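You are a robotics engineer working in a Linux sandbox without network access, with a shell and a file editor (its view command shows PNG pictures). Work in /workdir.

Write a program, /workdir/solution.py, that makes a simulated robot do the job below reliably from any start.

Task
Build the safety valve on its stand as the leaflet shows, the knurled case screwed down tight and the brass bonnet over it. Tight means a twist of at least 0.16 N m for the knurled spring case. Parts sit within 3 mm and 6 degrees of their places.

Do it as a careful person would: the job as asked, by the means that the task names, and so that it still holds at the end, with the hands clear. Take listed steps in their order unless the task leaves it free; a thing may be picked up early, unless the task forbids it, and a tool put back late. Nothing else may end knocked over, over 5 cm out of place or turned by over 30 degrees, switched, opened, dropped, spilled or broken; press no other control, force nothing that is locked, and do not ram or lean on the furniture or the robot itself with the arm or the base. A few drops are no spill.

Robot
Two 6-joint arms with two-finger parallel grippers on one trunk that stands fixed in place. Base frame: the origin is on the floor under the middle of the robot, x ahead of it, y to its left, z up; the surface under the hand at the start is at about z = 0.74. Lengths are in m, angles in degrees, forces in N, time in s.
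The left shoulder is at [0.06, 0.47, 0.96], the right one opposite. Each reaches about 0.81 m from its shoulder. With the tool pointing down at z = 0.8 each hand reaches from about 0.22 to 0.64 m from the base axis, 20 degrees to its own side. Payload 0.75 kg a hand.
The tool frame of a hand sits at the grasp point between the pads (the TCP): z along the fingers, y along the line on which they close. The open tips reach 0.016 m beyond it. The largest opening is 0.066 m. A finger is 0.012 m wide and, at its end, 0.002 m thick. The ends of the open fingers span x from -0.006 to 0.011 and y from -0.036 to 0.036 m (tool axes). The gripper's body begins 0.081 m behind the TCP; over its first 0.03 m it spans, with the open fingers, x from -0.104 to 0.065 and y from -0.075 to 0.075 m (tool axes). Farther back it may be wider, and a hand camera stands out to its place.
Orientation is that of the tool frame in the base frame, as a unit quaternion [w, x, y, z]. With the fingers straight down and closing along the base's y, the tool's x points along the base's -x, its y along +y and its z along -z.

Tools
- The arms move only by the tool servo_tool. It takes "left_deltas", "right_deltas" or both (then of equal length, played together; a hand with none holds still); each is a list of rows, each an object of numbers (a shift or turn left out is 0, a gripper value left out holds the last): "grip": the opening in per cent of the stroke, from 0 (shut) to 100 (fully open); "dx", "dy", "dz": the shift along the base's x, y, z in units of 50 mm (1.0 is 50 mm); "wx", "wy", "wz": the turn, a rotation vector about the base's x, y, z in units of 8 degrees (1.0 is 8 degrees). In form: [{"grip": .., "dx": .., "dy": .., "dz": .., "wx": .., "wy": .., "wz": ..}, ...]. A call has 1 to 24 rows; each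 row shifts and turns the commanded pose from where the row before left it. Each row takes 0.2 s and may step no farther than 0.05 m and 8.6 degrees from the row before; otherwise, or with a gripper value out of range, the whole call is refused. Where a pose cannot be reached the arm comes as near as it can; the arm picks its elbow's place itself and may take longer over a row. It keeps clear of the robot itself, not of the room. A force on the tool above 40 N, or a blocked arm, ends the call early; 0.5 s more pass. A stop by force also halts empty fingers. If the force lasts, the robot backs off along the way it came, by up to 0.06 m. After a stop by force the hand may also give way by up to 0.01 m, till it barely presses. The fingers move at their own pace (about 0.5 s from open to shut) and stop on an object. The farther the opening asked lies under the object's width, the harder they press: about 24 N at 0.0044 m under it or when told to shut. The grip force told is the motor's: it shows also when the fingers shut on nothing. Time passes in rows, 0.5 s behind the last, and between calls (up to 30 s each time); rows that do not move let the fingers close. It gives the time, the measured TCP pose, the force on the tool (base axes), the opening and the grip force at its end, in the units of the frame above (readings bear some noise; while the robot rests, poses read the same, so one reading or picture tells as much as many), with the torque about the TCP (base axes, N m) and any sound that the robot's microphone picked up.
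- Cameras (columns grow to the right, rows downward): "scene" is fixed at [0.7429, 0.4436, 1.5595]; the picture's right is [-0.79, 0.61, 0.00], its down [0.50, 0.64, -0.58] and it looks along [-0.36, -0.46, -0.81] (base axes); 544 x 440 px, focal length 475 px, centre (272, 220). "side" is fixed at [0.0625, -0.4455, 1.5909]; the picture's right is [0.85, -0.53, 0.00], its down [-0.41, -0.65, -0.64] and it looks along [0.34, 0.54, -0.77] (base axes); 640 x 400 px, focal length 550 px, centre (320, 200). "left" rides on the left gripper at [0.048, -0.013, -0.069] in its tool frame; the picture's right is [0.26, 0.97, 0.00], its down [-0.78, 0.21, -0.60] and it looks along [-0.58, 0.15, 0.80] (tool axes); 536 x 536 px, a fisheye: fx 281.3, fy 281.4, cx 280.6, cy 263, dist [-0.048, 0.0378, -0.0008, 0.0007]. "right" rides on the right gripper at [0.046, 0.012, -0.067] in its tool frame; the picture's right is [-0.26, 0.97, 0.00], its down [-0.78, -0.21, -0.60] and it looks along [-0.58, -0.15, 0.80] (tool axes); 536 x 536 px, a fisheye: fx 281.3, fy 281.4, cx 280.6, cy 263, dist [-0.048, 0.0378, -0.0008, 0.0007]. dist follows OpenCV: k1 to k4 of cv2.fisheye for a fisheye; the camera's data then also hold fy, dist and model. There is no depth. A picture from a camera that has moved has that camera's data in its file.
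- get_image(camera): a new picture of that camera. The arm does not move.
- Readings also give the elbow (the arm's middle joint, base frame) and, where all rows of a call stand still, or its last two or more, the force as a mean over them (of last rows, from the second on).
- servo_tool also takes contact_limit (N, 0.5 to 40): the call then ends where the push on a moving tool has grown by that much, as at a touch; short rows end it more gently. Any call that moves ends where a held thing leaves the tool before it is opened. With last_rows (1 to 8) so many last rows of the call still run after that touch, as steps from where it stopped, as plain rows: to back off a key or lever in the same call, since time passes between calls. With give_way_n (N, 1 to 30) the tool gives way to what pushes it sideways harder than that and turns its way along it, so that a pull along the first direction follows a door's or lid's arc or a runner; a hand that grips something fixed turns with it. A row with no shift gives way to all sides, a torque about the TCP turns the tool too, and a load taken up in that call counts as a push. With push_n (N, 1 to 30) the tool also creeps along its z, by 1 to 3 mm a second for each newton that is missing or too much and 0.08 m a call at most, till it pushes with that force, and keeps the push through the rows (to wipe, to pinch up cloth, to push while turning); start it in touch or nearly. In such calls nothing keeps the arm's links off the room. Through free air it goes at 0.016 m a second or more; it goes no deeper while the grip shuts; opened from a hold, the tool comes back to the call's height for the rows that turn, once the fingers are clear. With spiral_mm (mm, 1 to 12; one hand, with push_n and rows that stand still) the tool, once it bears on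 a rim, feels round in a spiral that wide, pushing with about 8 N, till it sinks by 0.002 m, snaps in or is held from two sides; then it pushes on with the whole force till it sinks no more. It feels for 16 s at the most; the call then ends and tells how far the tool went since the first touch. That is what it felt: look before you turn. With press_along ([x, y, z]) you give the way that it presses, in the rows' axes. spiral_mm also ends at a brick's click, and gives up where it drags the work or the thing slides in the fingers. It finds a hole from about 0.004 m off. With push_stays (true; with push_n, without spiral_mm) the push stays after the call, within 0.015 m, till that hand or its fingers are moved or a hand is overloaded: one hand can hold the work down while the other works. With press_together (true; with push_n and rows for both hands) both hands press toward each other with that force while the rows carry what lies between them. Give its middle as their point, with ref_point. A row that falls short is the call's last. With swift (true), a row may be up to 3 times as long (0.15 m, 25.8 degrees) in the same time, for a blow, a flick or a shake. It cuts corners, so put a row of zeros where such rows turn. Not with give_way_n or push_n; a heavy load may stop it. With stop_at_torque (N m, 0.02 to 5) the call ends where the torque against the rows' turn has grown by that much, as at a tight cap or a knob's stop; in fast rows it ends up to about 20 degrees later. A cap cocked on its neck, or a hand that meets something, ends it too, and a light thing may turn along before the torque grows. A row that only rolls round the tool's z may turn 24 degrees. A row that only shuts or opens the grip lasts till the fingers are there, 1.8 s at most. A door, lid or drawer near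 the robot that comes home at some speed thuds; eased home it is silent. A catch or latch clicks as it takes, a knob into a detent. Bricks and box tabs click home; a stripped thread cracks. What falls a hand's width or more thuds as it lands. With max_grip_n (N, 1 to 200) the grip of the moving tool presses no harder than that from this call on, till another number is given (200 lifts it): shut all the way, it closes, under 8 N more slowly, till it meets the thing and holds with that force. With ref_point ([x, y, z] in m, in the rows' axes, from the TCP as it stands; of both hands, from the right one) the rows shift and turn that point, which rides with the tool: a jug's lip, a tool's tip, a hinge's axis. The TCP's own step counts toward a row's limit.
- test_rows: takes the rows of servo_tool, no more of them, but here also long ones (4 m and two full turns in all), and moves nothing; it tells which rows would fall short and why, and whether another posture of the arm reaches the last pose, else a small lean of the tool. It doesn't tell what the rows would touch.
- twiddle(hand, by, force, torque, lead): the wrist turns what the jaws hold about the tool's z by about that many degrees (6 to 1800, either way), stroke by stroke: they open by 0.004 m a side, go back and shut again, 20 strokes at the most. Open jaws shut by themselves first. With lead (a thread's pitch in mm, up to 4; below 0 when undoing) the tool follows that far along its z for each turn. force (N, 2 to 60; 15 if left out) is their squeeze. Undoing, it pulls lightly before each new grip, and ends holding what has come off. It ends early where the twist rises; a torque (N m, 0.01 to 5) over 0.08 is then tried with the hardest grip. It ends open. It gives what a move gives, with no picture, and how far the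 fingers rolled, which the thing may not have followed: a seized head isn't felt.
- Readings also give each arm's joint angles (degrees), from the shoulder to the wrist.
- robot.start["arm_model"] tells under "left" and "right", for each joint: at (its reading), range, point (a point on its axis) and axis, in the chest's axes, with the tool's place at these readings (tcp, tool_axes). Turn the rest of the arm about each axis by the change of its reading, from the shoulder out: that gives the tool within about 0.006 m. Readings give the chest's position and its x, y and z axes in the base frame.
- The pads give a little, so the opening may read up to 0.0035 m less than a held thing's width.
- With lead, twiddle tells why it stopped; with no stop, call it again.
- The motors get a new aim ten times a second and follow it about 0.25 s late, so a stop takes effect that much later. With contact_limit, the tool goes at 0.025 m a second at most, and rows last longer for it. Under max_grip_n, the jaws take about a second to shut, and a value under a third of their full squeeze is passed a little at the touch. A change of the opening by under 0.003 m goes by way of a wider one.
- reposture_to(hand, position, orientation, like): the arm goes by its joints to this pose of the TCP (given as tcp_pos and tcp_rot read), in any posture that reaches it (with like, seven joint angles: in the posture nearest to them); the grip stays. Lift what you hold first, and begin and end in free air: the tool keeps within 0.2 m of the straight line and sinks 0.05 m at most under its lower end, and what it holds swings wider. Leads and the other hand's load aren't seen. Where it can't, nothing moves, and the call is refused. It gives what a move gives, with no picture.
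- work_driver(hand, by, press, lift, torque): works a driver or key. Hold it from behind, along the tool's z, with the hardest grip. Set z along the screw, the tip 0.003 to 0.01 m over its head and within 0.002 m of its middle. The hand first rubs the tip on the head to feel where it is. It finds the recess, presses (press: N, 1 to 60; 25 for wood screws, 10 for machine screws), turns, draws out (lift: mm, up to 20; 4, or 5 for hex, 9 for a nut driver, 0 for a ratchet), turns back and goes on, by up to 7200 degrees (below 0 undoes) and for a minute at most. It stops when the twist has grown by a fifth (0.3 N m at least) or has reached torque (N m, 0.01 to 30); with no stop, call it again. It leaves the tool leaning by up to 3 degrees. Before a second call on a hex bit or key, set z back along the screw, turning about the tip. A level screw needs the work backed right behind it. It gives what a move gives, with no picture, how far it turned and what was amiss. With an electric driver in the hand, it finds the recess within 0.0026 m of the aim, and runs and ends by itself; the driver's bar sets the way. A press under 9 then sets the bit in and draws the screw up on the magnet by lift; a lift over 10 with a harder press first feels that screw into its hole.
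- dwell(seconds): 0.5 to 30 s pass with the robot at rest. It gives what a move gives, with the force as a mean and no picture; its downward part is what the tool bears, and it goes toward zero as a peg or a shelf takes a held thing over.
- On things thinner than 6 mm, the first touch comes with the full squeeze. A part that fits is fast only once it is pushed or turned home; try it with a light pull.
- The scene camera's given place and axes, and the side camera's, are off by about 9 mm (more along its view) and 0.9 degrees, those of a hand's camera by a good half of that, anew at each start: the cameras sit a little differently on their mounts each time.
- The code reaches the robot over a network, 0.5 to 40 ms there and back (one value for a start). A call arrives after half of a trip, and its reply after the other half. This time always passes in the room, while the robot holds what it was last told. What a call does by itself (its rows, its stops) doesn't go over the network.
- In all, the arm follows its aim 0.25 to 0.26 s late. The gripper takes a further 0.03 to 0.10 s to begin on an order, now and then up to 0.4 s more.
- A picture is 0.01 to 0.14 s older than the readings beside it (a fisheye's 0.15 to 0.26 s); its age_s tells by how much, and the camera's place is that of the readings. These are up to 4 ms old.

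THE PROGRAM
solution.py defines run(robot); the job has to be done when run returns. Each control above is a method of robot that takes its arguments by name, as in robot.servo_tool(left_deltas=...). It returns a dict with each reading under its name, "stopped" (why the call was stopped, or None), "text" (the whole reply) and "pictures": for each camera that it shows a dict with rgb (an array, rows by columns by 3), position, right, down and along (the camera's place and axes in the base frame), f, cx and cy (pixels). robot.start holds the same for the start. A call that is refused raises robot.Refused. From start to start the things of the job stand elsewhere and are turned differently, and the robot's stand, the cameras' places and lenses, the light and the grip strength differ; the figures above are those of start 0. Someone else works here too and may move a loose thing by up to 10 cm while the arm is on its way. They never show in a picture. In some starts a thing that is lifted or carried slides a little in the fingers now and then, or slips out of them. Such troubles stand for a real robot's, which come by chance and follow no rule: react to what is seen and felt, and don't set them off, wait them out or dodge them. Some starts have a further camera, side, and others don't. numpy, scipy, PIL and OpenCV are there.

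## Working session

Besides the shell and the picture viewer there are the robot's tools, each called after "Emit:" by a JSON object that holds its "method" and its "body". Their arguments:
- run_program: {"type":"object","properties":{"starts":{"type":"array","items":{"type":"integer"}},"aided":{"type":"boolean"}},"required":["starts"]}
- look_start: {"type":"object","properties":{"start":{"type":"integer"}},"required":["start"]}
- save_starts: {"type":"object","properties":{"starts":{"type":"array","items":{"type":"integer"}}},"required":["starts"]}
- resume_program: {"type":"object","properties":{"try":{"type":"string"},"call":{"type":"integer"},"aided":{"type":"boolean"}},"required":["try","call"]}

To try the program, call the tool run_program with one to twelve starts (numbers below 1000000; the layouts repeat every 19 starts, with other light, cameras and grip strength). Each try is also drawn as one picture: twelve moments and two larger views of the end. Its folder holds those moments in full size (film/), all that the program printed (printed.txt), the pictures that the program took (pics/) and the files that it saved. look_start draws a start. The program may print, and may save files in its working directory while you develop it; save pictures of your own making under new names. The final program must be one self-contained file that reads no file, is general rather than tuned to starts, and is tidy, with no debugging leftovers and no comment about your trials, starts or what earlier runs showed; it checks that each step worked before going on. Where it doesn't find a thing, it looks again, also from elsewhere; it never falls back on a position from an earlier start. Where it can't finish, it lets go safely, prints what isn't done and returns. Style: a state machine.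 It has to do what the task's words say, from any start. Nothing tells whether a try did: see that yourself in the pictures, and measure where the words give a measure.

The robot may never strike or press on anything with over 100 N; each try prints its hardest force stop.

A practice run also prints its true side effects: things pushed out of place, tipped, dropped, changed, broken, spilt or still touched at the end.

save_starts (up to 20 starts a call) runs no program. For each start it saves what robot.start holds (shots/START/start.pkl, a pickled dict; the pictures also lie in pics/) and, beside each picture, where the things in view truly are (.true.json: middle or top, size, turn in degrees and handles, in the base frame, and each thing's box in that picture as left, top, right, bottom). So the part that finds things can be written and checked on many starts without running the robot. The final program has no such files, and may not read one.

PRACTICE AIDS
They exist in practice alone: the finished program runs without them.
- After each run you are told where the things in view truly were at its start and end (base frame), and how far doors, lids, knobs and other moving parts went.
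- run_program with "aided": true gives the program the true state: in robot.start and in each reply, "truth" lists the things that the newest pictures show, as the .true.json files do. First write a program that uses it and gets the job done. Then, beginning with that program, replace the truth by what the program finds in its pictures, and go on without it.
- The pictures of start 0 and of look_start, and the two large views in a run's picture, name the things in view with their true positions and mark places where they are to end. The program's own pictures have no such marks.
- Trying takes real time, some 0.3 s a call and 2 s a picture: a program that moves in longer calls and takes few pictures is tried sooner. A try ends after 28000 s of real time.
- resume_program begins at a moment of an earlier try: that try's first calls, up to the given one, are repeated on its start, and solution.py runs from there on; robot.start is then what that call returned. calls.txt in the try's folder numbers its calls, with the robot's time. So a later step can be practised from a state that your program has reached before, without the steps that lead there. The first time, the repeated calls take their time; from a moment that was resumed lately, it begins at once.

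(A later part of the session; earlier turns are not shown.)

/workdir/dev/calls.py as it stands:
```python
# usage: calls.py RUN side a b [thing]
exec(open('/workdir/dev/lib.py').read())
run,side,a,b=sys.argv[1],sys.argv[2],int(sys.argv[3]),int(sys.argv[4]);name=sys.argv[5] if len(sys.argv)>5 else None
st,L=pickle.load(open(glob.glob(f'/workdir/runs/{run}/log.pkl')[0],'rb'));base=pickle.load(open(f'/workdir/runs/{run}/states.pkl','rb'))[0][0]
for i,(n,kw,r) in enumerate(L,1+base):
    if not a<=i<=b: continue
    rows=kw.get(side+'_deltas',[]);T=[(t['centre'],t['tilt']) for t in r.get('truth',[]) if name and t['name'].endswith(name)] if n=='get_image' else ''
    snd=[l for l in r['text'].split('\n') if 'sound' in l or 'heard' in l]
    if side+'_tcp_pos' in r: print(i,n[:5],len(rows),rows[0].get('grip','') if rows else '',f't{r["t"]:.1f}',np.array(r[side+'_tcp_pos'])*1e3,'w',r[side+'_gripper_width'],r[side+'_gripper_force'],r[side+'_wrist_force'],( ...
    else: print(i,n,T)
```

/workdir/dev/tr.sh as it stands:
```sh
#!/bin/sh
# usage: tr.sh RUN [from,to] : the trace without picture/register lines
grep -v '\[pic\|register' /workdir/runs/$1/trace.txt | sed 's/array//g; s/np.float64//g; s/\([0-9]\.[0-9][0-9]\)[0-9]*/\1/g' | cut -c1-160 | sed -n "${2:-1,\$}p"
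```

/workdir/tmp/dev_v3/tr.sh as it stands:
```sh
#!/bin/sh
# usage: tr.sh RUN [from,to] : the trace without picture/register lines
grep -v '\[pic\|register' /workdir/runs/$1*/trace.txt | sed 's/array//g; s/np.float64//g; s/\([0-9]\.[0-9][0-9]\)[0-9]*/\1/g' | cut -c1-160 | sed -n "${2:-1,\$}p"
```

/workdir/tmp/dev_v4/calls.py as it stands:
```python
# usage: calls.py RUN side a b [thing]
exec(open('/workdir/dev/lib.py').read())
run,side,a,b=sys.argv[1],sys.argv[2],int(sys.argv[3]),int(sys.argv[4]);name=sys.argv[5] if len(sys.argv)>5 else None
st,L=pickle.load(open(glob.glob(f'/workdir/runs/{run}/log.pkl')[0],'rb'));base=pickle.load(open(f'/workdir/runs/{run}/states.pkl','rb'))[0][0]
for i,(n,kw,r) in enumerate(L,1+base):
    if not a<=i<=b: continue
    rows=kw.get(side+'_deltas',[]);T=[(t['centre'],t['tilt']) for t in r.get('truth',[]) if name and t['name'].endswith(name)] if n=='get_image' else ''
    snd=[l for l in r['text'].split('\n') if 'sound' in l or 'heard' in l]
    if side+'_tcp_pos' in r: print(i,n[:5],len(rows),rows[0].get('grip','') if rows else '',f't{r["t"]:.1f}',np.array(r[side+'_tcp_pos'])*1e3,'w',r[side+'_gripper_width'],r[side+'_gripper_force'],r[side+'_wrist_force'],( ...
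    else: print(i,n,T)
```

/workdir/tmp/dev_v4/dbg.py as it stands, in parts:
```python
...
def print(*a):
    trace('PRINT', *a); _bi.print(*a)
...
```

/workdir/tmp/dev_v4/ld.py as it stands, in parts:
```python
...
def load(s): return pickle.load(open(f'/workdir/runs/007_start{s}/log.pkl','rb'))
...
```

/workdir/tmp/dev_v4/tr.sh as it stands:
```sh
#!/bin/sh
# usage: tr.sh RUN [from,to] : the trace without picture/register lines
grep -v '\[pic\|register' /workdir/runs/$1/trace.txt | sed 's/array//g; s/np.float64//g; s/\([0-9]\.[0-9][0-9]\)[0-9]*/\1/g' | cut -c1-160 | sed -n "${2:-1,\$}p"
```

View /workdir/runs/023_start16/film.png

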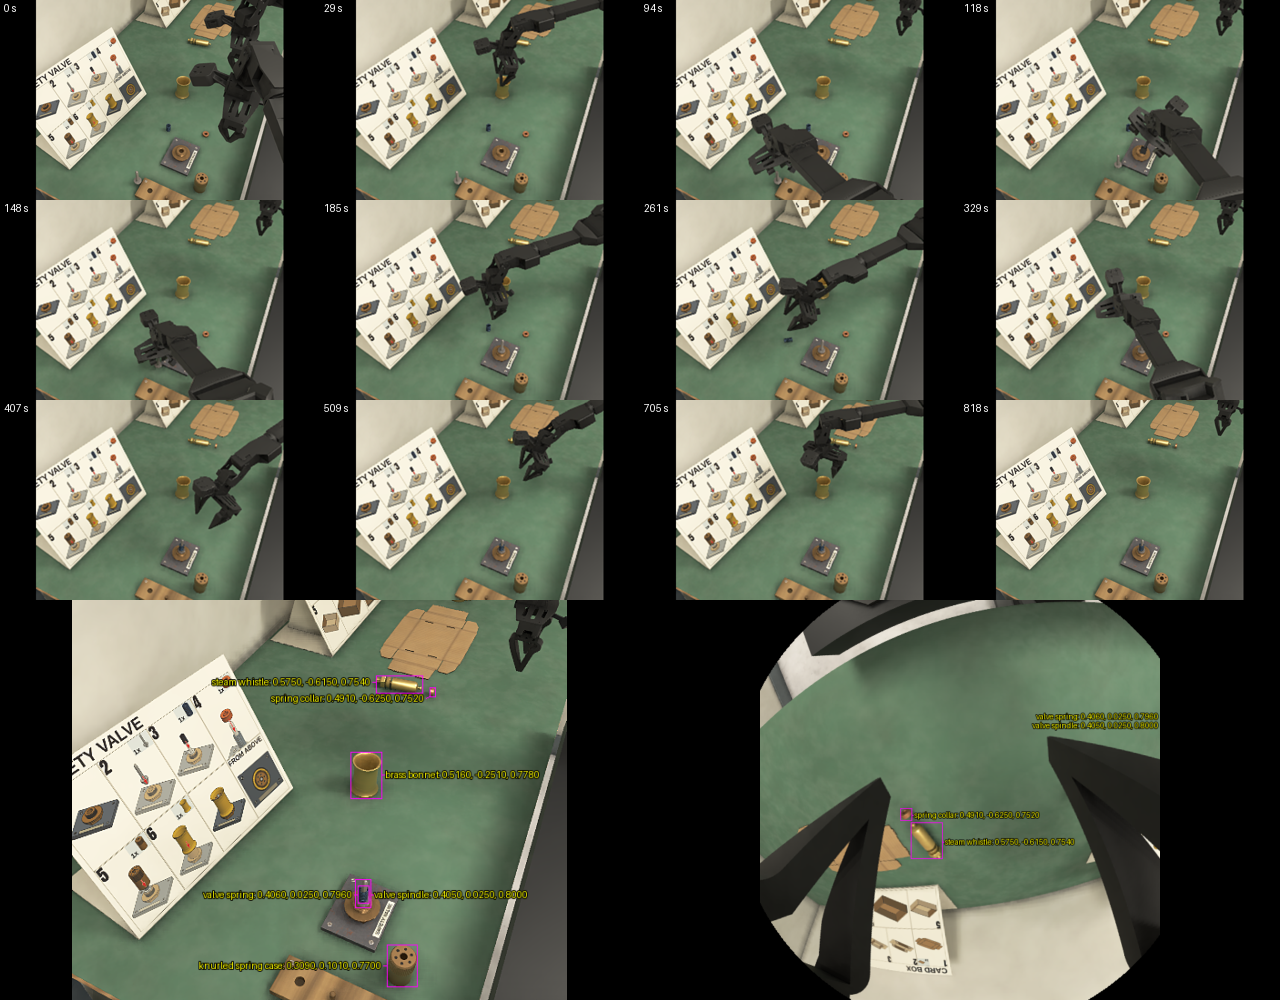

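```bash
cd /workdir; grep -v '\[pic' runs/023_start17/trace.txt | sed 's/array//g' | cut -c1-150 | head -50; echo; dev/tr.sh 023_start17 | grep -E "^(plan|search|inspect|seated|wrench|PRINT|aside|screwing|INJ|== (shove|move_n|put))" | cut -c1-150
```

```text
== begin call 0  t=0 cpu=0
   register left True 405 0.67 [ 5.5  -1.42 -3.26  1.36 -2.98  0.55]
   register left True 224 0.69 [-5.35  1.2  -2.94 -1.38  3.    0.46]
   register left True 224 0.69 [-5.35  1.2  -2.94 -1.38  3.    0.46]
   register right True 360 0.07 [-48.73 -53.28  -4.77 -17.75  -3.47 -43.44]
   register right True 460 0.47 [-31.68 -26.74  10.6   -1.61   2.02   4.17]
   register right True 460 0.47 [-31.68 -26.74  10.6   -1.61   2.02   4.17]
== find_stand call 2  t=7 cpu=1
   register right True 430 0.66 [ -19.34  -25.93    4.76    0.1    -2.24 -176.02]
   register right True 420 0.46 [-19.52 -26.26   3.14  -2.21   0.42   3.69]
   register right True 430 0.66 [ -19.34  -25.93    4.76    0.1    -2.24 -176.02]
== survey call 5  t=11 cpu=2
   register right False 454 0.01 [ 2.1  -2.09  0.1  -0.16 -0.12 -0.04]
   register right False 336 0.00 [ 1.83 -1.42 -0.18 -0.05 -0.16 -0.01]
   register right False 352 0.03 [ 1.49 -1.32 -0.47 -0.19  0.28 -0.09]
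   register right False 415 0.01 [-1.45  3.73  0.78  0.32  0.03  0.04]
   register right False 256 0.03 [-1.11 -1.68 -0.53 -0.16  0.08 -0.06]
   register right False 106 0.03 [-0.16 -5.84  2.79 -0.31 -0.45 -0.09]
PRINT survey: the right camera does not see the stand where it was found
== recover call 23  t=38 cpu=2
== find_stand call 23  t=38 cpu=2
   register right True 415 0.69 [-2.6  -0.25 -1.25  2.45  0.1  -0.95]
   register right True 288 0.61 [ 2.6   0.17 -1.08 -2.63 -0.11 -0.92]
   register right True 415 0.69 [-2.6  -0.25 -1.25  2.45  0.1  -0.95]
   register left True 342 0.80 [ 5.17 -3.25 -0.32  1.57 -3.96 -4.01]
   register left True 468 0.01 [  0.1  -50.5   -8.12  -6.38   4.63   7.93]
   register left True 342 0.80 [ 5.17 -3.25 -0.32  1.57 -3.96 -4.01]
== survey call 31  t=57 cpu=3
   register right False 468 0.70 [ 0.17 -0.78  0.36  0.07 -0.14 -0.08]
   register right False 375 0.78 [ 0.3  -0.72 -0.06 -0.01  0.03  0.08]
   register right False 398 0.79 [-0.17  0.5  -0.03  0.09  0.09  0.02]
   register right False 397 0.71 [-0.55  0.    0.36  0.15 -0.03  0.02]
   register right False 126 0.69 [ 0.04 -0.74 -0.76 -0.14 -0.05 -0.01]
   register right False 129 0.85 [-0.28 -0.92 -0.95 -0.15  0.    0.03]
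   register left False 404 0.75 [-0.96 -0.85 -0.37 -0.1   0.02 -0.03]
   register left False 370 0.79 [ 1.17  0.6  -0.12  0.1  -0.3   0.15]
   register left False 341 0.81 [-0.19  0.21  0.16  0.06 -0.06 -0.01]
   register left False 341 0.75 [-0.13  0.39 -0.31  0.15 -0.1   0.03]
   register left False 385 0.74 [ 0.28  0.01 -0.15  0.02 -0.07  0.01]
   register left False 174 0.53 [-0.92 -0.6   0.79 -0.13  0.05 -0.07]
stand [ 400.65 -128.5   740.  ] -0.37 leaflet (([ 620., -120.,  740.]), np.float64(12.0)) bare 200
search bonnet 0.88 (([ 384.7 , -382.97,  778.29]), ([-0.,  0.,  1.]))
search spring case 0.90 (([ 320.59, -250.37,  769.83]), ([-0., -0.,  1.]))
search collar 0.80 (([ 514.4 , -138.42,  744.7 ]), ([-0., -0.,  1.]))
search spring 0.93 (([425.94, 106.84, 755.04]), ([ 0., -0.,  1.]))
search spindle 0.79 (([ 482.07, -314.61,  776.  ]), ([0., 0., 1.]))
== plan call 69 spindle t=116 cpu=26
plan direct 0.00
plan spindle right [ 0.  0. -1.] 33 27.00 [20.15 34.71 94.24  1.47 49.07 -4.69] goal [ 400.65 -128.5   800.  ] [0. 0. 1.]
   register right False 58 0.78 [-0.3  -0.32 -0.25 -0.04  0.    0.03]

PRINT survey: the right camera does not see the stand where it was found
search bonnet 0.88 (([ 384.7 , -382.97,  778.29]), ([-0.,  0.,  1.]))
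search spring case 0.90 (([ 320.59, -250.37,  769.83]), ([-0., -0.,  1.]))
search collar 0.80 (([ 514.4 , -138.42,  744.7 ]), ([-0., -0.,  1.]))
search spring 0.93 (([425.94, 106.84, 755.04]), ([ 0., -0.,  1.]))
search spindle 0.79 (([ 482.07, -314.61,  776.  ]), ([0., 0., 1.]))
plan direct 0.00
plan spindle right [ 0.  0. -1.] 33 27.00 [20.15 34.71 94.24  1.47 49.07 -4.69] goal [ 400.65 -128.5   800.  ] [0. 0. 1.]
INJECTED drop
PRINT carry: the spindle slipped out of the fingers
inspect spindle 0.23 (([-0.3 , -0.11,  9.97]), (2.10))
inspect spindle 0.32 (([-0.24,  0.89, -2.51]), (5.02))
inspect spindle 0.33 (([-0.79,  0.13, -2.62]), (4.20))
PRINT inspect: the spindle is not on the valve
search spindle 0.64 (([ 405.31, -259.42,  749.  ]), ([-0.49, -0.86, -0.14]))
search spindle 0.79 (([ 405.3 , -259.37,  748.88]), ([-0.49, -0.86, -0.14]))
plan direct inf
plan spindle right [1. 0. 0.] 33 27.00 [ 29.58  29.08 112.46   9.31  29.83 -36.92] goal [285.   -75.   748.99] [ 0.5  -0.86 -0.14]
plan direct 7.18
plan spindle right [ 0.79  0.   -0.62] 33 27.00 [  41.98   40.23  106.96   72.48   46.49 -135.08] goal [ 400.45 -128.34  800.  ] [0. 0. 1.]
seated [-0.1   0.54 -0.  ] [-2.8, -3.6, 4.4] 8.00
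inspect spindle 0.91 (([ 0.28, -0.31,  0.06]), (0.08))
plan direct 3.80
plan spring right [-0.5  -0.   -0.87] 13 34.20 [58.47 64.95 43.52 -3.33 39.78  9.49] goal [ 400.5  -128.38  796.  ] [0. 0. 1.]
PRINT approach: the spring is not where it was
search spring 0.96 (([520.23,  72.51, 755.  ]), ([ 0., -0.,  1.]))
plan direct 3.99
plan spring left [-0.5  -0.   -0.87] 13 34.20 [-38.52  49.72  75.85 -17.93  26.81  38.92] goal [ 400.55 -128.31  796.  ] [0. 0. 1.]
INJECTED drop
PRINT carry: the spring slipped out of the fingers
inspect spring 0.38 (([ 0.06, -0.1 ,  0.17]), (1.00))
inspect spring 0.37 (([ 0.47, -0.01,  0.32]), (1.63))
inspect spring 0.42 (([-0.17, -0.48,  0.61]), (1.29))
PRINT inspect: the spring is not on the valve
search spring 0.00 None
search spring 0.14 (([ 362.9 , -131.6 ,  764.98]), ([-0., -0.,  1.]))
search spring 0.16 (([ 162.24, -117.79,  748.1 ]), ([-0.12,  0.99,  0.  ]))
search spring 0.85 (([539.52,  46.6 , 748.08]), ([ 1.  ,  0.06, -0.  ]))
plan direct 6.32
plan spring left [ 0.71 -0.   -0.71] 13 34.20 [-53.    61.22  59.94  58.51  44.5  -88.46] goal [ 400.11 -127.98  796.  ] [0. 0. 1.]
PRINT carry: the left arm was stopped: stopped in row 15 (left hand): the held thing left the tool; the commanded pose is now the measured one
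search spring 0.92 (([550.62,  -3.65, 754.93]), ([-0.,  0.,  1.]))
plan direct 3.40
plan spring right [-0.5  -0.   -0.87] 13 34.20 [42.78 62.98 47.6   4.59 37.5  -5.56] goal [ 400.11 -128.    796.  ] [0. 0. 1.]
seated [ 0.02  0.4  -0.49] [-0.4, -0.3, 6.4] 15.80
inspect spring 0.98 (([-0.31,  0.3 , -0.38]), (0.52))
plan direct 0.26
plan collar right [-0.17  0.   -0.98] 4.60 40.60 [35.7  50.31 69.45  2.44 48.18 -4.3 ] goal [ 400.1  -128.02  815.6 ] [0. 0. 1.]
INJECTED drop
PRINT carry: the collar slipped out of the fingers
inspect collar 0.32 (([-0.17,  0.12,  3.48]), (0.87))
inspect collar 0.28 (([-0.09,  0.45,  3.18]), (0.49))
inspect collar 0.37 (([ 1.02, -0.44,  2.73]), (1.24))
PRINT inspect: the collar is not on the valve
search collar 0.87 (([ 491.1 , -131.65,  744.57]), ([0., 0., 1.]))
plan direct 0.06
plan collar right [ 0.  0. -1.] 4.60 40.60 [37.96 54.62 60.32  1.45 63.06  2.02] goal [ 400.14 -127.99  815.6 ] [0. 0. 1.]
seated [-0.19  0.17  0.5 ] [-1.0, -2.4, 9.8] 21.60
inspect collar 0.85 (([-0.14, -0.15,  0.25]), (2.36))
plan direct 0.00
plan spring case right [ 0. -0. -1.] 24 57.80 [ 40.    21.47 122.76   1.3   33.5    2.49] goal [ 400.18 -127.97  800.7 ] [0. 0. 1.]
INJECTED drop
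PRINT carry: the spring case slipped out of the fingers
inspect spring case 0.28 (([ 0.09, -0.06, -3.01]), (3.70))
inspect spring case 0.36 (([-0.07,  0.11, -2.39]), (3.64))
inspect spring case 0.27 (([-0.12,  0.16, 32.51]), (1.83))
PRINT inspect: the spring case is not on the valve
search spring case 0.88 (([ 338.32, -231.72,  770.18]), ([-0., -0.,  1.]))
plan direct 0.00
plan spring case right [ 0.  0. -1.] 24 57.80 [ 40.41  24.52 116.68   1.42  36.65   2.95] goal [ 400.17 -127.95  800.7 ] [0. 0. 1.]
seated [-0.28  0.05 -0.23] [-3.1, -2.9, 9.2] 39.30
inspect spring case 0.87 (([-0.33, -0.37,  6.06]), (0.35))
screwing right [ 0.  0. -1.] [ 45.04  35.16  84.32   1.62  58.5  -59.57] [44.95 35.16 84.32  1.47 58.64 60.43]
wrench 0.06 [0.17 0.19 0.22 0.29 0.27] 0.27
inspect spring case 0.94 (([-0.29, -0.31,  0.1 ]), (0.37))
plan direct 0.26
plan bonnet right [ 0.  0. -1.] 34 66.00 [ 14.8   19.55 122.99   1.35  35.46   8.77] goal [ 400.18 -127.93  802.3 ] [0. 0. 1.]
INJECTED drop
PRINT carry: the bonnet slipped out of the fingers
inspect bonnet 0.39 (([-0.87, -0.05,  2.42]), (3.11))
inspect bonnet 0.41 (([-0.62, -0.11,  2.97]), (2.77))
inspect bonnet 0.41 (([ 0.09, -0.93,  1.23]), (1.83))
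PRINT inspect: the bonnet is not on the valve
search bonnet 0.10 (([384.75,   4.96, 782.98]), ([ 0.97, -0.23, -0.  ]))
search bonnet 0.81 (([ 620.67, -292.66,  768.56]), ([-0.23, -0.97, -0.  ]))
plan direct 5.87
plan bonnet right [ 0.71 -0.   -0.71] 34 66.00 [   4.04   54.68   68.54   56.71   53.78 -104.89] goal [ 400.15 -127.92  802.3 ] [0. 0. 1.]
== put_aside call 641 bonnet t=1000 cpu=80
aside [ 270.  -120.   778.3] [0. 0. 1.]
plan direct 0.26
plan bonnet right [ 0.  0. -1.] 34 66.00 [ 58.9   28.75 105.48   1.52  43.63  -0.72] goal [ 400.11 -127.88  802.3 ] [0. 0. 1.]
seated [-0.47  0.22  0.07] [-1.2, -2.3, 5.1] 47.80
inspect bonnet 0.87 (([-0.69, -0.47,  0.04]), (1.25))
PRINT The valve is built; the case holds 0.27 N m.
```

```bash
cd /workdir; for s in 0 18 16; do echo "#### $s"; dev/tr.sh 023_start$s | grep -E "^(plan [scb]|search|inspect|seated|wrench|PRINT|aside|screwing|INJ|== (shove|move_n|put))" | cut -c1-150 | head -64; done
```

```text
#### 0
search bonnet 0.84 (([ 524.96, -124.9 ,  778.26]), ([-0.01,  0.  ,  1.  ]))
search spring case 0.90 (([ 304.3 , -146.85,  769.88]), ([-0.,  0.,  1.]))
search collar 0.85 (([361.53,  -3.01, 744.04]), ([-0.,  0.,  1.]))
search spring 0.83 (([419.08,  -1.59, 754.75]), ([0., 0., 1.]))
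search spindle 0.80 (([293.5 , 100.61, 775.81]), ([-0., -0.,  1.]))
plan spindle left [ 0. -0. -1.] 33 27.00 [-57.41  33.4   97.2   -0.39  47.02   0.64] goal [444.29  74.14 800.  ] [0. 0. 1.]
INJECTED drop
PRINT take: the spindle slipped out of the fingers
search spindle 0.67 (([337.81,  51.44, 748.97]), ([ 0.68, -0.72, -0.14]))
search spindle 0.63 (([337.36,  50.83, 749.02]), ([ 0.66, -0.74, -0.14]))
plan spindle right [-0.79  0.   -0.62] 33 27.00 [47.32 63.8  55.56 51.89 62.43 71.42] goal [444.38  74.01 800.  ] [0. 0. 1.]
seated [ 2.36  1.56 10.01] [-5.8, -7.6, 8.0] 8.10
PRINT insert: the spindle did not go home
seated [0.56 0.89 0.74] [-4.8, -7.4, 5.4] 8.10
inspect spindle 0.88 (([-0.01, -0.11,  0.27]), (0.31))
plan spring left [-0.17  0.   -0.98] 13 34.20 [-51.1   57.29  54.66  -4.92  56.37  22.87] goal [444.17  73.88 796.  ] [0. 0. 1.]
INJECTED drop
PRINT carry: the spring slipped out of the fingers
inspect spring 0.39 (([0.29, 0.23, 5.33]), (1.23))
inspect spring 0.40 (([0.65, 0.31, 0.39]), (1.94))
inspect spring 0.52 (([-0.43, -0.52,  1.45]), (0.64))
PRINT inspect: the spring is not on the valve
search spring 0.00 None
search spring 0.89 (([ 411.82, -111.86,  748.08]), ([0.17, 0.99, 0.  ]))
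plan spring right [-0.71  0.   -0.71] 13 34.20 [ 33.09  39.7  109.76  96.48  27.47  45.72] goal [444.32  73.73 796.  ] [0. 0. 1.]
seated [-0.61  0.36 -0.03] [-1.6, 0.2, 1.7] 15.80
inspect spring 0.99 (([-0.19,  0.14, -0.52]), (0.39))
plan collar left [-0.17  0.   -0.98] 4.60 40.60 [-57.46  50.57  69.28   0.82  47.87  -8.09] goal [444.37  73.87 815.6 ] [0. 0. 1.]
INJECTED drop
PRINT carry: the collar slipped out of the fingers
inspect collar 0.33 (([-0.21, -0.62,  3.53]), (0.97))
inspect collar 0.27 (([0.82, 0.31, 2.87]), (0.52))
inspect collar 0.29 (([ 0.17, -0.04, -0.76]), (0.63))
PRINT inspect: the collar is not on the valve
search collar 0.87 (([410.67,  35.71, 754.6 ]), ([-0.,  0.,  1.]))
plan collar left [ 0. -0. -1.] 4.60 40.60 [-50.97  56.04  55.69  -0.53  65.61  45.83] goal [444.41  73.84 815.6 ] [0. 0. 1.]
seated [ 0.19 -0.14  0.03] [0.0, -0.5, 7.0] 21.80
inspect collar 0.86 (([-0.25,  0.04,  0.6 ]), (1.52))
plan spring case left [-0.5  -0.   -0.87] 24 57.80 [-68.43  58.19  55.83   1.95  33.66  -5.91] goal [444.44  73.8  800.7 ] [0. 0. 1.]
INJECTED drop
PRINT carry: the spring case slipped out of the fingers
inspect spring case 0.38 (([ 0.13,  0.03, -2.6 ]), (4.02))
inspect spring case 0.27 (([-0.16, -0.13,  1.12]), (1.50))
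inspect spring case 0.38 (([-0.07, -0.56,  4.68]), (3.56))
PRINT inspect: the spring case is not on the valve
search spring case 0.39 (([380.74, 216.37, 779.7 ]), ([ 0.96, -0.19,  0.19]))
search spring case 0.17 (([393.85, 229.54, 773.95]), ([-1.  ,  0.02, -0.  ]))
search spring case 0.21 (([ 506.59, -113.51,  759.86]), ([ 0.96,  0.27, -0.  ]))
search spring case 0.22 (([475.82, 234.95, 773.85]), ([ 0.01,  1.  , -0.  ]))
search spring case 0.86 (([289.65, -82.87, 759.82]), ([0.83, 0.56, 0.  ]))
plan spring case right [-0.79  0.   -0.62] 24 57.80 [54.15 61.44 53.56 12.68 96.89 18.55] goal [444.46  73.74 800.7 ] [0. 0. 1.]
seated [0.4  1.91 2.84] [-5.3, -6.1, 4.8] 39.50
inspect spring case 0.90 (([-0.16, -0.18,  5.7 ]), (0.10))
screwing left [ 0.  0. -1.] [-45.38  49.84  56.81  -0.77  71.18 -47.28] [-45.54  49.1   58.24  -0.59  69.86  72.5 ]
wrench 0.08 [0.16 0.15 0.21 0.21 0.05 0.15 0.23 0.23 0.27 0.26] 0.26
inspect spring case 0.86 (([-0.5 ,  0.19,  0.08]), (0.26))
plan bonnet right [-0.5   0.   -0.87] 34 66.00 [ 42.95  44.33  81.73 -33.31  29.67  62.89] goal [444.45  73.73 802.3 ] [0. 0. 1.]
INJECTED drop
PRINT take: the bonnet slipped out of the fingers
search bonnet 0.83 (([ 523.17, -129.17,  778.42]), ([-0.,  0.,  1.]))
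plan bonnet right [-0.5  -0.   -0.87] 34 66.00 [ 43.59  44.76  80.74 -34.87  33.18  69.73] goal [444.45  73.73 802.3 ] [0. 0. 1.]
== put_aside call 540 bonnet t=862 cpu=67
aside [ 523.06 -129.35  778.53] [0. 0. 1.]
plan bonnet right [-0.5   0.   -0.87] 34 66.00 [ 30.58  43.38  83.5   33.04  28.11 -59.96] goal [444.42  73.7  802.3 ] [0. 0. 1.]
#### 18
search bonnet 0.80 (([531.05, -40.15, 778.46]), ([0., 0., 1.]))
search spring case 0.85 (([292.95,  32.39, 770.26]), ([-0.,  0.,  1.]))
search collar 0.84 (([463.25, 110.59, 744.01]), ([-0., -0.,  1.]))
search spring 0.90 (([490.87,  51.73, 754.67]), ([ 0., -0.,  1.]))
search spindle 0.80 (([309.07, 104.53, 775.87]), ([-0.,  0.,  1.]))
plan spindle left [-0.17  0.   -0.98] 33 27.00 [-55.86  29.   106.02  -1.24  34.04  -1.25] goal [405.08  29.23 800.  ] [0. 0. 1.]
INJECTED drop
PRINT carry: the spindle slipped out of the fingers
inspect spindle 0.30 (([0.37, 0.56, 9.4 ]), (2.33))
inspect spindle 0.24 (([-0.63,  0.05,  9.15]), (1.98))
inspect spindle 0.25 (([-0.31, -0.  , 21.43]), (2.93))
PRINT inspect: the spindle is not on the valve
search spindle 0.90 (([345.49,  60.85, 776.28]), ([0., 0., 1.]))
plan spindle left [-0.17 -0.   -0.98] 33 27.00 [-54.91  37.01  90.25  -2.42  41.97   3.57] goal [405.    29.43 800.  ] [0. 0. 1.]
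seated [ 0.43 -1.3   0.81] [-0.6, 1.9, 7.4] 7.80
inspect spindle 0.83 (([0.06, 0.02, 0.78]), (0.19))
plan spring left [-0.17  0.   -0.98] 13 34.20 [-44.56  58.51  51.81  -0.29  59.04  -7.6 ] goal [404.97  29.43 796.  ] [0. 0. 1.]
PRINT approach: the spring is not where it was
search spring 0.90 (([481.87,  -8.11, 754.94]), ([-0.,  0.,  1.]))
plan spring left [-0.34  0.   -0.94] 13 34.20 [-47.31  60.08  50.43  -6.98  49.15  15.28] goal [404.94  29.44 796.  ] [0. 0. 1.]
INJECTED drop
PRINT take: the spring slipped out of the fingers
search spring 0.94 (([483.93,  -9.13, 755.04]), ([0., 0., 1.]))
plan spring left [-0.34  0.   -0.94] 13 34.20 [-46.85  60.98  48.55  -8.54  50.48  19.78] goal [404.97  29.46 796.  ] [0. 0. 1.]
seated [ 0.06 -0.78 -0.27] [-0.5, -0.3, 3.3] 15.40
inspect spring 0.94 (([ 0.41, -0.57, -0.29]), (1.76))
plan collar left [-0.17 -0.   -0.98] 4.60 40.60 [-39.47  47.67  74.81 -10.17  49.21  45.63] goal [404.97  29.5  815.6 ] [0. 0. 1.]
INJECTED drop
PRINT take: the collar slipped out of the fingers
search collar 0.85 (([461.18, 113.4 , 744.44]), ([0., 0., 1.]))
plan collar left [-0.17 -0.   -0.98] 4.60 40.60 [-39.41  47.08  76.06  -9.97  48.42  44.61] goal [404.92  29.53 815.6 ] [0. 0. 1.]
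seated [ 0.32 -0.93  1.16] [-1.2, 0.9, 4.3] 21.60
inspect collar 0.88 (([-0.33,  0.12,  0.7 ]), (1.90))
plan spring case left [-0.17 -0.   -0.98] 24 57.80 [-61.82  37.35  92.07  -2.38  39.69   4.62] goal [404.9   29.53 800.7 ] [0. 0. 1.]
INJECTED drop
PRINT take: the spring case slipped out of the fingers
search spring case 0.86 (([291.54,  36.85, 770.43]), ([ 0., -0.,  1.]))
plan spring case left [-0.17  0.   -0.98] 24 57.80 [-61.57  36.73  93.19  -2.94  39.41   5.85] goal [404.86  29.5  800.7 ] [0. 0. 1.]
seated [-0.01  0.05  0.24] [-1.2, 1.7, 8.3] 39.50
inspect spring case 0.86 (([-0.22,  0.19,  6.19]), (0.29))
screwing left [ 0.  0. -1.] [-51.87  51.1   53.97  -2.    74.16 -50.75] [-52.    50.96  54.24  -1.89  73.87  69.1 ]
wrench 0.07 [0.1  0.14 0.16 0.23 0.12 0.23 0.27 0.26] 0.26
inspect spring case 0.85 (([-0.25,  0.25,  0.06]), (0.60))
plan bonnet right [-0.34  0.   -0.94] 34 66.00 [42.08 57.81 51.47 -0.52 52.05 -4.56] goal [404.85  29.49 802.3 ] [0. 0. 1.]
INJECTED drop
PRINT carry: the bonnet slipped out of the fingers
inspect bonnet 0.42 (([-0.48, -0.57,  4.21]), (4.09))
inspect bonnet 0.39 (([-0.63, -0.4 ,  3.88]), (3.12))
inspect bonnet 0.41 (([ 0.33, -0.83,  1.73]), (2.17))
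PRINT inspect: the bonnet is not on the valve
search bonnet 0.14 (([425.17, 160.23, 782.91]), ([-1.  ,  0.01, -0.  ]))
search bonnet 0.37 (([ 565.09, -147.54,  787.69]), ([-0.29,  0.31,  0.9 ]))
search bonnet 0.82 (([ 594.06, -157.56,  769.42]), ([-0.99,  0.12, -0.  ]))
plan bonnet right [ 0.79  0.   -0.62] 34 66.00 [ 38.31  51.92  70.95 -46.67  38.46  75.35] goal [405.17  29.72 802.3 ] [0. 0. 1.]
seated [-0.71  0.72  0.04] [-4.9, -6.7, 3.3] 47.80
inspect bonnet 0.85 (([-0.51,  1.18, -0.07]), (0.35))
PRINT The valve is built; the case holds 0.26 N m.
#### 16
search bonnet 0.82 (([ 514.33, -253.22,  778.59]), ([-0.,  0.,  1.]))
search spring case 0.90 (([309.45, 100.36, 770.05]), ([-0.,  0.,  1.]))
search collar 0.83 (([357.88, -98.43, 744.77]), ([ 0., -0.,  1.]))
search spring 0.91 (([488.56, -59.15, 754.83]), ([ 0., -0.,  1.]))
search spindle 0.84 (([490.13, 171.29, 775.86]), ([ 0., -0.,  1.]))
plan spindle left [-0.17 -0.   -0.98] 33 27.00 [-34.31  40.95  82.62  -0.39  47.62  -3.64] goal [405.    23.57 800.  ] [0. 0. 1.]
INJECTED drop
PRINT carry: the spindle slipped out of the fingers
inspect spindle 0.39 (([-0.27,  0.1 , 11.22]), (3.44))
inspect spindle 0.23 (([0.08, 0.12, 8.72]), (1.57))
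inspect spindle 0.23 (([-0.32,  0.19, 12.3 ]), (3.82))
PRINT inspect: the spindle is not on the valve
search spindle 0.88 (([457.29,  93.4 , 775.99]), ([ 0., -0.,  1.]))
plan spindle left [-0.17  0.   -0.98] 33 27.00 [-43.07  45.08  74.39  -0.37  51.68  -4.19] goal [404.71  23.84 800.  ] [0. 0. 1.]
seated [ 0.03 -0.33  0.19] [1.0, -0.1, 4.3] 7.80
inspect spindle 0.85 (([0.19, 0.13, 0.49]), (0.26))
plan spring right [-0.17  0.   -0.98] 13 34.20 [43.6  56.5  56.23  0.76 56.52  2.08] goal [404.63  23.97 796.  ] [0. 0. 1.]
PRINT approach: the spring is not where it was
search spring 0.89 (([504.21,  -3.16, 754.99]), ([ 0., -0.,  1.]))
plan spring right [-0.34 -0.   -0.94] 13 34.20 [45.91 61.54 47.78  2.03 49.9  -2.34] goal [404.82  24.03 796.  ] [0. 0. 1.]
INJECTED drop
PRINT carry: the spring slipped out of the fingers
inspect spring 0.44 (([ 0.38, -0.37,  1.67]), (1.87))
inspect spring 0.47 (([-0.04,  0.18,  0.87]), (1.32))
inspect spring 0.31 (([ 0.64, -0.34,  5.33]), (0.47))
PRINT inspect: the spring is not on the valve
search spring 0.92 (([532.09,  18.47, 748.1 ]), ([ 0.8,  0.6, -0. ]))
plan spring right [ 0.79  0.   -0.62] 13 34.20 [ 47.79  60.44  57.29 -14.94  25.03  23.8 ] goal [404.93  23.98 796.  ] [0. 0. 1.]
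PRINT carry: the right arm was stopped: stopped in row 19 (right hand): the held thing left the tool; the commanded pose is now the measured one
search spring 0.90 (([546.76, -43.49, 748.16]), ([-0.73,  0.69,  0.  ]))
plan spring left [ 0.71 -0.   -0.71] 13 34.20 [-46.73  64.62  51.77   8.03  19.99 -11.49] goal [404.91  23.94 796.  ] [0. 0. 1.]
seated [ 0.94 -0.31  1.72] [-4.2, 5.9, 6.3] 15.80
inspect spring 0.88 (([0.81, 0.11, 1.04]), (1.87))
plan collar right [-0.17 -0.   -0.98] 4.60 40.60 [50.9  36.65 97.71  1.55 34.89 -1.72] goal [404.82  24.07 815.6 ] [0. 0. 1.]
INJECTED drop
PRINT carry: the collar slipped out of the fingers
inspect collar 0.42 (([-0.58,  0.64,  3.17]), (0.72))
inspect collar 0.41 (([0.08, 0.16, 2.55]), (0.52))
inspect collar 0.38 (([-0.64,  0.22,  3.35]), (0.89))
PRINT inspect: the collar is not on the valve
search collar 0.00 None
search collar 0.40 (([371.28,  30.64, 755.33]), ([-0.56, -0.07,  0.83]))
search collar 0.00 None
search collar 0.35 (([178.22, -67.31, 752.14]), ([ 0.38, -0.69,  0.62]))
search collar 0.00 None
search collar 0.08 (([404.86, 329.72, 751.31]), ([ 1.  , -0.03, -0.  ]))
search collar 0.17 (([182.83, 259.44, 751.28]), ([ 1.  , -0.08, -0.  ]))
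search collar 0.00 None
search collar 0.19 (([ 174.43, -226.09,  744.61]), ([ 0., -0.,  1.]))
search collar 0.05 (([350.82, 376.12, 751.3 ]), ([1.  , 0.07, 0.  ]))
search collar 0.21 (([177.47, 361.87, 755.47]), ([-0.93, -0.02,  0.36]))
search collar 0.00 (([ 512.93, -270.32,  744.58]), ([-0., -0.,  1.]))
search collar 0.11 (([ 174.7 , -389.79,  744.59]), ([-0.,  0.,  1.]))
search collar 0.00 None
search collar 0.47 (([177.83, -63.53, 751.28]), ([0.07, 1.  , 0.  ]))
search collar 0.00 None
search collar 0.20 (([ 174.37, -227.13,  744.61]), ([ 0., -0.,  1.]))
search collar 0.14 (([182.63, 263.27, 751.29]), ([ 1.  , -0.04, -0.  ]))
search collar 0.00 None
search collar 0.00 None
search collar 0.11 (([ 174.47, -420.62,  744.58]), ([-0.,  0.,  1.]))
search collar 0.15 (([399.67, 324.43, 751.77]), ([-0.15,  0.95,  0.28]))
search collar 0.23 (([177.16, 364.04, 754.37]), ([-0.96,  0.02,  0.27]))
search collar 0.10 (([ 513.83, -276.53,  744.59]), ([-0., -0.,  1.]))
```

```bash
cd /workdir; dev/tr.sh 023_start16 | grep -B12 -A2 "held thing left" | grep -v remeas | head -30; dev/tr.sh 023_start17 | grep -B12 -A2 "held thing left" | grep -v remeas | head -30; dev/tr.sh 023_start16 | grep -A14 "plan spring left" | grep -v remeas; dev/tr.sh 023_start0 | grep -A22 "plan spring right" | grep -v remeas
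```

```text
plan direct 6.02
plan spring right [ 0.79  0.   -0.62] 13 34.20 [ 47.79  60.44  57.29 -14.94  25.03  23.8 ] goal [404.93  23.98 796.  ] [0. 0. 1.]
descend -4.92 [-2.01 -2.01 23.49]
descend 0.92 [-2.65 -2.35 23.34]
descend -0.28 [ 0.12 -0.41 -0.31]
take [4.39 0.4  9.35] [ 0.79  0.01 -0.62] width 15.70 16.20 22.10
hold 0.81 [ 0.32  0.24 -1.13] [0.03 0.27 0.04] width 15.70
== carry call 199 spring t=278 cpu=37
   [stopped 200 stopped in row 19 (right hand): the held thing left the tool; the commanded pose is now the measured one ]
PRINT carry: the right arm was stopped: stopped in row 19 (right hand): the held thing left the tool; the commanded pose is now the measured one
== recover call 200 spring t=282 cpu=37
== locate call 203 spring t=285 cpu=37
plan direct 6.32
plan spring left [ 0.71 -0.   -0.71] 13 34.20 [-53.    61.22  59.94  58.51  44.5  -88.46] goal [ 400.11 -127.98  796.  ] [0. 0. 1.]
descend -2.27 [-1.11  0.76 25.39]
descend 0.35 [-0.13 -0.25 21.94]
descend 0.48 [-0.56  0.89  0.42]
take [ 5.1  -0.65  9.92] [ 0.7  -0.   -0.71] width 15.60 16.20 30.00
hold 0.88 [ 0.07  0.07 -1.52] [-0.68 -0.31 -0.65] width 15.50
== carry call 294 spring t=465 cpu=55
   [stopped 295 stopped in row 15 (left hand): the held thing left the tool; the commanded pose is now the measured one ]
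PRINT carry: the left arm was stopped: stopped in row 15 (left hand): the held thing left the tool; the commanded pose is now the measured one
== recover call 295 spring t=469 cpu=55
== locate call 298 spring t=472 cpu=56
plan spring left [ 0.71 -0.   -0.71] 13 34.20 [-46.73  64.62  51.77   8.03  19.99 -11.49] goal [404.91  23.94 796.  ] [0. 0. 1.]
descend -0.28 [-0.5   0.76 27.44]
descend -1.43 [-0.34  1.41 20.28]
descend 1.46 [-0.14 -0.63  1.38]
take [ 5.08 -0.49 10.03] [ 0.7  -0.   -0.71] width 15.80 16.20 21.60
hold 0.86 [ 0.59 -0.12 -0.85] [-0.76 -0.27 -0.74] width 15.80
== carry call 232 spring t=330 cpu=38
hold 0.93 [ 0.12 -0.05 -0.33] [-0.27 -0.27 -0.25] width 15.80
== insert call 236 spring t=337 cpu=39
centred True [-0.26  0.39 60.76] [-0.04 -0.16  0.  ]
seated [ 0.94 -0.31  1.72] [-4.2, 5.9, 6.3] 15.80
plan spring right [-0.71  0.   -0.71] 13 34.20 [ 33.09  39.7  109.76  96.48  27.47  45.72] goal [444.32  73.73 796.  ] [0. 0. 1.]
descend 1.45 [-1.34  1.03 32.67]
descend -0.66 [-1.59  0.06 24.58]
descend 0.54 [0.42 0.61 0.56]
take [-0.02  0.16  9.2 ] [-0.71 -0.01 -0.7 ] width 15.80 16.20 23.80
hold 0.85 [-0.46 -0.14  0.82] [-0.11 -0.44  0.12] width 15.80
== carry call 205 spring t=318 cpu=41
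hold 0.83 [-0.38 -0.07  0.8 ] [-0.13 -0.11  0.14] width 15.80
== insert call 209 spring t=328 cpu=41
centred True [-0.33  0.35 55.1 ] [0. 0. 0.]
seated [-0.61  0.36 -0.03] [-1.6, 0.2, 1.7] 15.80
== inspect call 217 spring t=339 cpu=41
inspect spring 0.99 (([-0.19,  0.14, -0.52]), (0.39))
```

```bash
cd /workdir; python3 dev/calls.py 023_start16 right 192 203 spring; python3 dev/calls.py 023_start17 left 288 298 spring; python3 - <<'EOF'
import pickle
for run,n in (('023_start16',200),('023_start17',295)):
    st,L=pickle.load(open(f'runs/{run}/log.pkl','rb'))
    print(L[n-1][2]['text'][:900]); print(len(next(iter(L[n-1][1].values()))))
EOF
cat dev/showhold.py; ls runs/023_start17/pics | head -3; grep -n "pic" runs/023_start17/trace.txt | awk '$0~/call 29[0-9]/'; grep -n "pic" runs/023_start16/trace.txt | awk '$0~/call 19[0-9]/'
```

```text
192 servo 1  t270.3 [532.1  17.8 786. ] w 0.0342 0.0 [-2.3, -2.9, 1.3]  
193 servo 5  t271.8 [534.4  19.  771.4] w 0.0342 0.0 [-2.9, -3.5, 0.6]  
194 servo 1  t272.6 [533.4  18.2 767.6] w 0.0342 0.1 [-2.7, -3.1, 0.4]  
195 servo 2  t273.5 [532.8  17.5 760. ] w 0.0342 0.0 [-2.9, -2.8, 2.0]  
196 servo 1 0.0 t274.4 [533.8  18.2 760.3] w 0.0157 22.1 [-2.3, -3.3, 1.3]  
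197 servo 10  t276.9 [533.9  19.7 864.7] w 0.0157 22.0 [0.1, 0.9, -1.8]  
198 dwell 0  t277.9 [534.   19.9 865.3] w 0.0157 21.8 [0.8, 1.2, -2.1]  
199 get_image [([0.534, 0.021, 0.854], 91)]
200 servo 24  t282.3 [448.9   5.9 898.8] w 0.0002 17.5 [-1.6, -2.5, -0.4] stopped in row 19 (right hand): the held  heard: thud
201 servo 1 0.0 t283.0 [450.3   6.7 898.9] w 0.0002 17.1 [-0.7, -0.5, -1.1]  
202 servo 1 18.484848484848484 t284.0 [449.5   5.5 898.6] w 0.0122 0.1 [-1.3, -2.2, -1.0]  
203 servo 1 100.0 t285.1 [450.9   6.6 899.1] w 0.0657 0.2 [0.7, 0.5, 0.4]  
288 servo 1  t459.0 [536.3  37.  762.8] w 0.0348 0.0 [-0.3, 1.3, 0.3]  
289 servo 1  t459.7 [536.5  36.  762.7] w 0.0348 0.0 [0.5, -0.5, -0.2]  
290 servo 1  t460.5 [535.6  38.1 761.6] w 0.0348 0.0 [0.0, 0.1, 0.7]  
291 servo 1 0.0 t461.4 [535.5  37.8 761.5] w 0.0156 30.0 [-1.6, 1.3, 2.2]  
292 servo 10  t464.0 [535.6  38.  868.6] w 0.0155 29.7 [-0.8, 0.5, -2.8]  
293 dwell 0  t465.0 [535.7  37.9 869.1] w 0.0155 29.8 [1.2, 0.4, -1.9]  
294 get_image [([0.542, 0.05, 0.855], 91)]
295 servo 24  t468.6 [454.3 -48.1 904.2] w 0.0001 23.4 [0.7, -0.7, 0.5] stopped in row 15 (left hand): the held   heard: thud
296 servo 1 0.0 t469.3 [454.5 -47.9 904.2] w 0.0001 23.7 [0.3, -0.8, -0.5]  
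297 servo 1 18.333333333333332 t470.6 [454.1 -47.2 903.6] w 0.0121 0.0 [-0.5, 0.5, -1.1]  
298 servo 1 100.0 t471.8 [454.  -47.1 903.5] w 0.0659 0.0 [0.4, -0.1, -0.8]  
t: 282.3
left_tcp_pos: [0.2986, 0.4486, 1.0148]
left_tcp_rot: [0.007, -0.016, 1.0, -0.018]
left_wrist_force: [-0.6, -0.2, -0.5]
left_moment: [0.01, -0.01, 0.01]
left_gripper_width: 0.066
left_gripper_force: 0.1
left_joint angles: [3.4, -22.6, 0.0, 121.4, 2.1, 80.4, 4.8]
left_elbow: [0.0021, 0.4759, 1.26]
right_tcp_pos: [0.4489, 0.0059, 0.8988]
right_tcp_rot: [-0.132, 0.26, 0.924, 0.249]
right_wrist_force: [-1.6, -2.5, -0.4]
right_moment: [-0.02, 0.08, -0.02]
right_gripper_width: 0.0002
right_gripper_force: 17.5
right_joint angles: [42.0, 46.7, 0.0, 53.9, 31.1, 65.3, 63.7]
right_elbow: [0.2538, -0.2959, 1.1226]
right joints allow a turn about the tool's z of: [110.0, -230.0]
chest position: [-0.0001, 0.0001, 0.9601]
chest axes: [[1.0, 0.0, 0.0], [0.0, 1.0, 0.0], [0.0, 0.0, 1.0]]
heard: thud
stopped in row 19 (right hand): the held thing left the tool; the commanded pose is now the measure
24
t: 468.6
left_tcp_pos: [0.4543, -0.0481, 0.9042]
left_tcp_rot: [0.133, -0.404, 0.872, -0.244]
left_wrist_force: [0.7, -0.7, 0.5]
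left_moment: [-0.06, 0.08, 0.07]
left_gripper_width: 0.0001
left_gripper_force: 23.4
left_joint angles: [55.8, 45.2, 0.0, 55.6, -13.4, 49.2, 111.6]
left_elbow: [0.2019, 0.2562, 1.1274]
right_tcp_pos: [0.306, -0.4429, 1.0148]
right_tcp_rot: [0.029, 0.006, 0.999, 0.023]
right_wrist_force: [1.1, -0.1, -0.4]
right_moment: [0.0, 0.01, 0.01]
right_gripper_width: 0.0659
right_gripper_force: 0.2
right_joint angles: [4.3, -22.8, 0.0, 121.5, 2.5, 77.8, 4.5]
right_elbow: [-0.0026, -0.4732, 1.2592]
left joints allow a turn about the tool's z of: [280.0, -60.0]
chest position: [0.0, 0.0, 0.9599]
chest axes: [[1.0, 0.0, 0.0], [0.0, 1.0, 0.0], [0.0, 0.0, 1.0]]
heard: thud
stopped in row 15 (left hand): the held thing left the tool; the commanded pose is now the measured one
24
# usage: showhold.py RUN call... : hand pictures of these calls, cropped round the fingers
import sys,pickle,glob,cv2,numpy as np
s,L=pickle.load(open(glob.glob(f'/workdir/runs/{sys.argv[1]}*/log.pkl')[0],'rb'));base=pickle.load(open(glob.glob(f'/workdir/runs/{sys.argv[1]}*/states.pkl')[0],'rb'))[0][0]
full=sys.argv[2]=='full';ims=[]
for c in map(int,sys.argv[2+full:]):
    im=list(L[c-base-1][2]['pictures'].values())[0]['rgb'][...,::-1]
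    im=cv2.resize(im,None,fx=.62,fy=.62,interpolation=cv2.INTER_AREA) if full else cv2.resize(im[40:300,170:390],None,fx=1.4,fy=1.4,interpolation=cv2.INTER_CUBIC)
    cv2.putText(im,str(c),(3,14),0,.5,(0,255,255),1);ims.append(im)
while len(ims)>4 and len(ims)%4: ims.append(ims[0]*0)
cv2.imwrite('/workdir/tmp/a.png',np.vstack([np.hstack(ims[i:i+4]) for i in range(0,len(ims),4)]))
000_left.json
000_left.png
000_right.json
287:   [pic 71 call 294 ]
196:   [pic 45 call 191 ]
203:   [pic 46 call 199 ]
```

```bash
cd /workdir; dev/tr.sh 021_start4 | grep -v "remeas\|descend" | awk '/plan spindle/{f=1} /plan collar/{f=0} f' | cut -c1-150; python3 - <<'EOF'
import pickle,glob
for f in sorted(glob.glob('runs/02[0-3]*/log.pkl')):
    st,L=pickle.load(open(f,'rb'))
    for side in ('left','right'):
        shut=False
        for i,(n,kw,r) in enumerate(L,1):
            rows=kw.get(side+'_deltas',[])
            g=[w['grip'] for w in rows if 'grip' in w]
            if g: shut=g[-1]==0
            if shut and side+'_gripper_force' in r and (r[side+'_gripper_force']<15 or 'left the tool' in (r['stopped'] or '')): print(f[5:-8],side,i,n,len(rows),r['t'],r[side+'_gripper_width'],r[side+'_gripper_force'],(r['stopped'] or '')[:30])
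EOF
python3 dev/showhold.py 023_start16 199; cp tmp/a.png tmp/b.png; python3 dev/showhold.py 023_start17 294; python3 tmp/mont.py tmp/c.png 2 2 tmp/b.png tmp/a.png
```

```text
plan spindle right [-0.34  0.   -0.94] 27.00 [40.37 34.82 94.31 -1.91 31.54  8.79] goal [406.05  25.36 800.  ] [0. 0. 1.]
take [ 4.7  -0.43 15.93] [-0.35  0.   -0.94] width 7.70 9.00 20.20
hold 0.95 [ 8.83 -0.4  23.47] [-0.46  0.87  0.18] width 7.80
== carry call 61 spindle t=109 cpu=26
hold 0.94 [-0.04 -0.07  1.06] [-0.04  0.02  0.02] width 7.80
== insert call 64 spindle t=113 cpu=26
hold 0.97 [-0.04  0.    0.33] [ 0.08  0.05 -0.03] width 7.80
centred True [ 0.54  0.16 19.26] [ 0.09 -0.13  0.  ]
seated [-0.01  1.39  1.1 ] [0.7, -0.5, 3.3] 7.80
== inspect call 81 spindle t=130 cpu=26
inspect spindle 0.92 (([-0.32,  0.09,  0.61]), (0.11))
== plan call 84 spring t=132 cpu=27
plan direct 6.28
plan spring right [-0.71  0.   -0.71] 34.20 [ 37.22  41.32 104.74  85.9   36.1   54.15] goal [406.22  25.61 796.  ] [0. 0. 1.]
take [ 5.23  0.12 14.39] [-0.71  0.   -0.7 ] width 15.80 16.20 20.80
hold 0.72 [-0.02  0.34 -0.4 ] [-0.1   0.3   0.11] width 15.80
== carry call 101 spring t=156 cpu=28
   [stopped 102 stopped in row 7 (right hand): the held thing left the tool; the commanded pose is now the measured one ]
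PRINT carry: the right arm was stopped: stopped in row 7 (right hand): the held thing left the tool; the commanded pose is now the measured one
== recover call 102 spring t=158 cpu=28
== locate call 106 spring t=162 cpu=28
search spring 0.86 (([ 380.64, -135.62,  748.  ]), ([0.1, 1. , 0. ]))
== plan call 116 spring t=178 cpu=28
plan direct 6.39
plan spring right [-0.71 -0.   -0.71] 34.20 [ 30.36  36.12 118.23  98.1   36.09  39.81] goal [406.36  25.51 796.  ] [0. 0. 1.]
take [ 4.93  0.52 14.65] [-0.7   0.   -0.71] width 15.70 16.20 20.00
PRINT take: the spring slipped out of the fingers
== recover call 132 spring t=200 cpu=29
   [stopped 133 stopped in row 1 (right hand): the held thing left the tool; the commanded pose is now the measured one ]
== locate call 135 spring t=203 cpu=29
search spring 0.81 (([ 388.26, -194.72,  748.05]), ([-0.25,  0.97, -0.  ]))
== plan call 145 spring t=219 cpu=30
plan direct 6.05
plan spring right [-0.71 -0.   -0.71] 34.20 [ 18.66  39.16 110.23  66.8   51.41  43.69] goal [406.36  25.47 796.  ] [0. 0. 1.]
take [ 6.56 -0.36 13.39] [-0.71  0.01 -0.7 ] width 16.00 16.20 19.80
PRINT take: the spring slipped out of the fingers
== recover call 162 spring t=241 cpu=30
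   [stopped 163 stopped in row 1 (right hand): the held thing left the tool; the commanded pose is now the measured one ]
== locate call 165 spring t=244 cpu=30
search spring 0.93 (([ 397.3 , -226.2 ,  754.97]), ([0., 0., 1.]))
== plan call 175 spring t=260 cpu=31
plan direct 0.96
plan spring right [-0.17  0.   -0.98] 34.20 [ 36.18  27.4  112.71  -1.65  30.58  11.44] goal [406.31  25.42 796.  ] [0. 0. 1.]
take [ 3.05  0.42 13.93] [-0.18  0.   -0.98] width 16.00 16.20 19.60
hold 0.86 [-0.73  0.16  0.22] [ 0.48  0.12 -0.08] width 16.00
== carry call 192 spring t=279 cpu=32
hold 0.84 [-0.03  0.    0.13] [ 0.12  0.04 -0.02] width 16.00
== insert call 195 spring t=283 cpu=32
centred False [ 1.27  1.99 56.28] [ 0.19 -0.19  0.  ]
seated [ 1.27  1.99 56.28] [1.1, 2.5, 0.5] 16.00
PRINT insert: the spring did not go home
hold 0.87 [ 0.08  0.   -0.15] [ 0.11 -0.02 -0.02] width 16.00
== carry call 205 spring t=292 cpu=32
hold 0.89 [0.03 0.01 0.04] [ 0.06  0.09 -0.01] width 16.00
== insert call 208 spring t=295 cpu=32
centred True [ 0.11  0.18 62.78] [-0.05 -0.27  0.  ]
seated [0.58 1.43 0.15] [-1.6, -2.2, 10.5] 16.00
== inspect call 221 spring t=309 cpu=32
inspect spring 0.98 (([0.1 , 0.44, 1.2 ]), (0.12))
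== plan call 224 collar t=312 cpu=33
plan direct 0.26
021_start4 right 102 servo_tool 24 158.3 0.0002 15.5 stopped in row 7 (right hand):
021_start4 right 130 servo_tool 10 199.2 0.0161 0.1 
021_start4 right 133 servo_tool 1 201.0 0.0001 16.0 stopped in row 1 (right hand):
021_start4 right 160 servo_tool 10 239.8 0.0027 0.0 
021_start4 right 163 servo_tool 1 241.6 0.0 15.5 stopped in row 1 (right hand):
023_start16 right 200 servo_tool 24 282.3 0.0002 17.5 stopped in row 19 (right hand)
023_start17 left 295 servo_tool 24 468.6 0.0001 23.4 stopped in row 15 (left hand):
```

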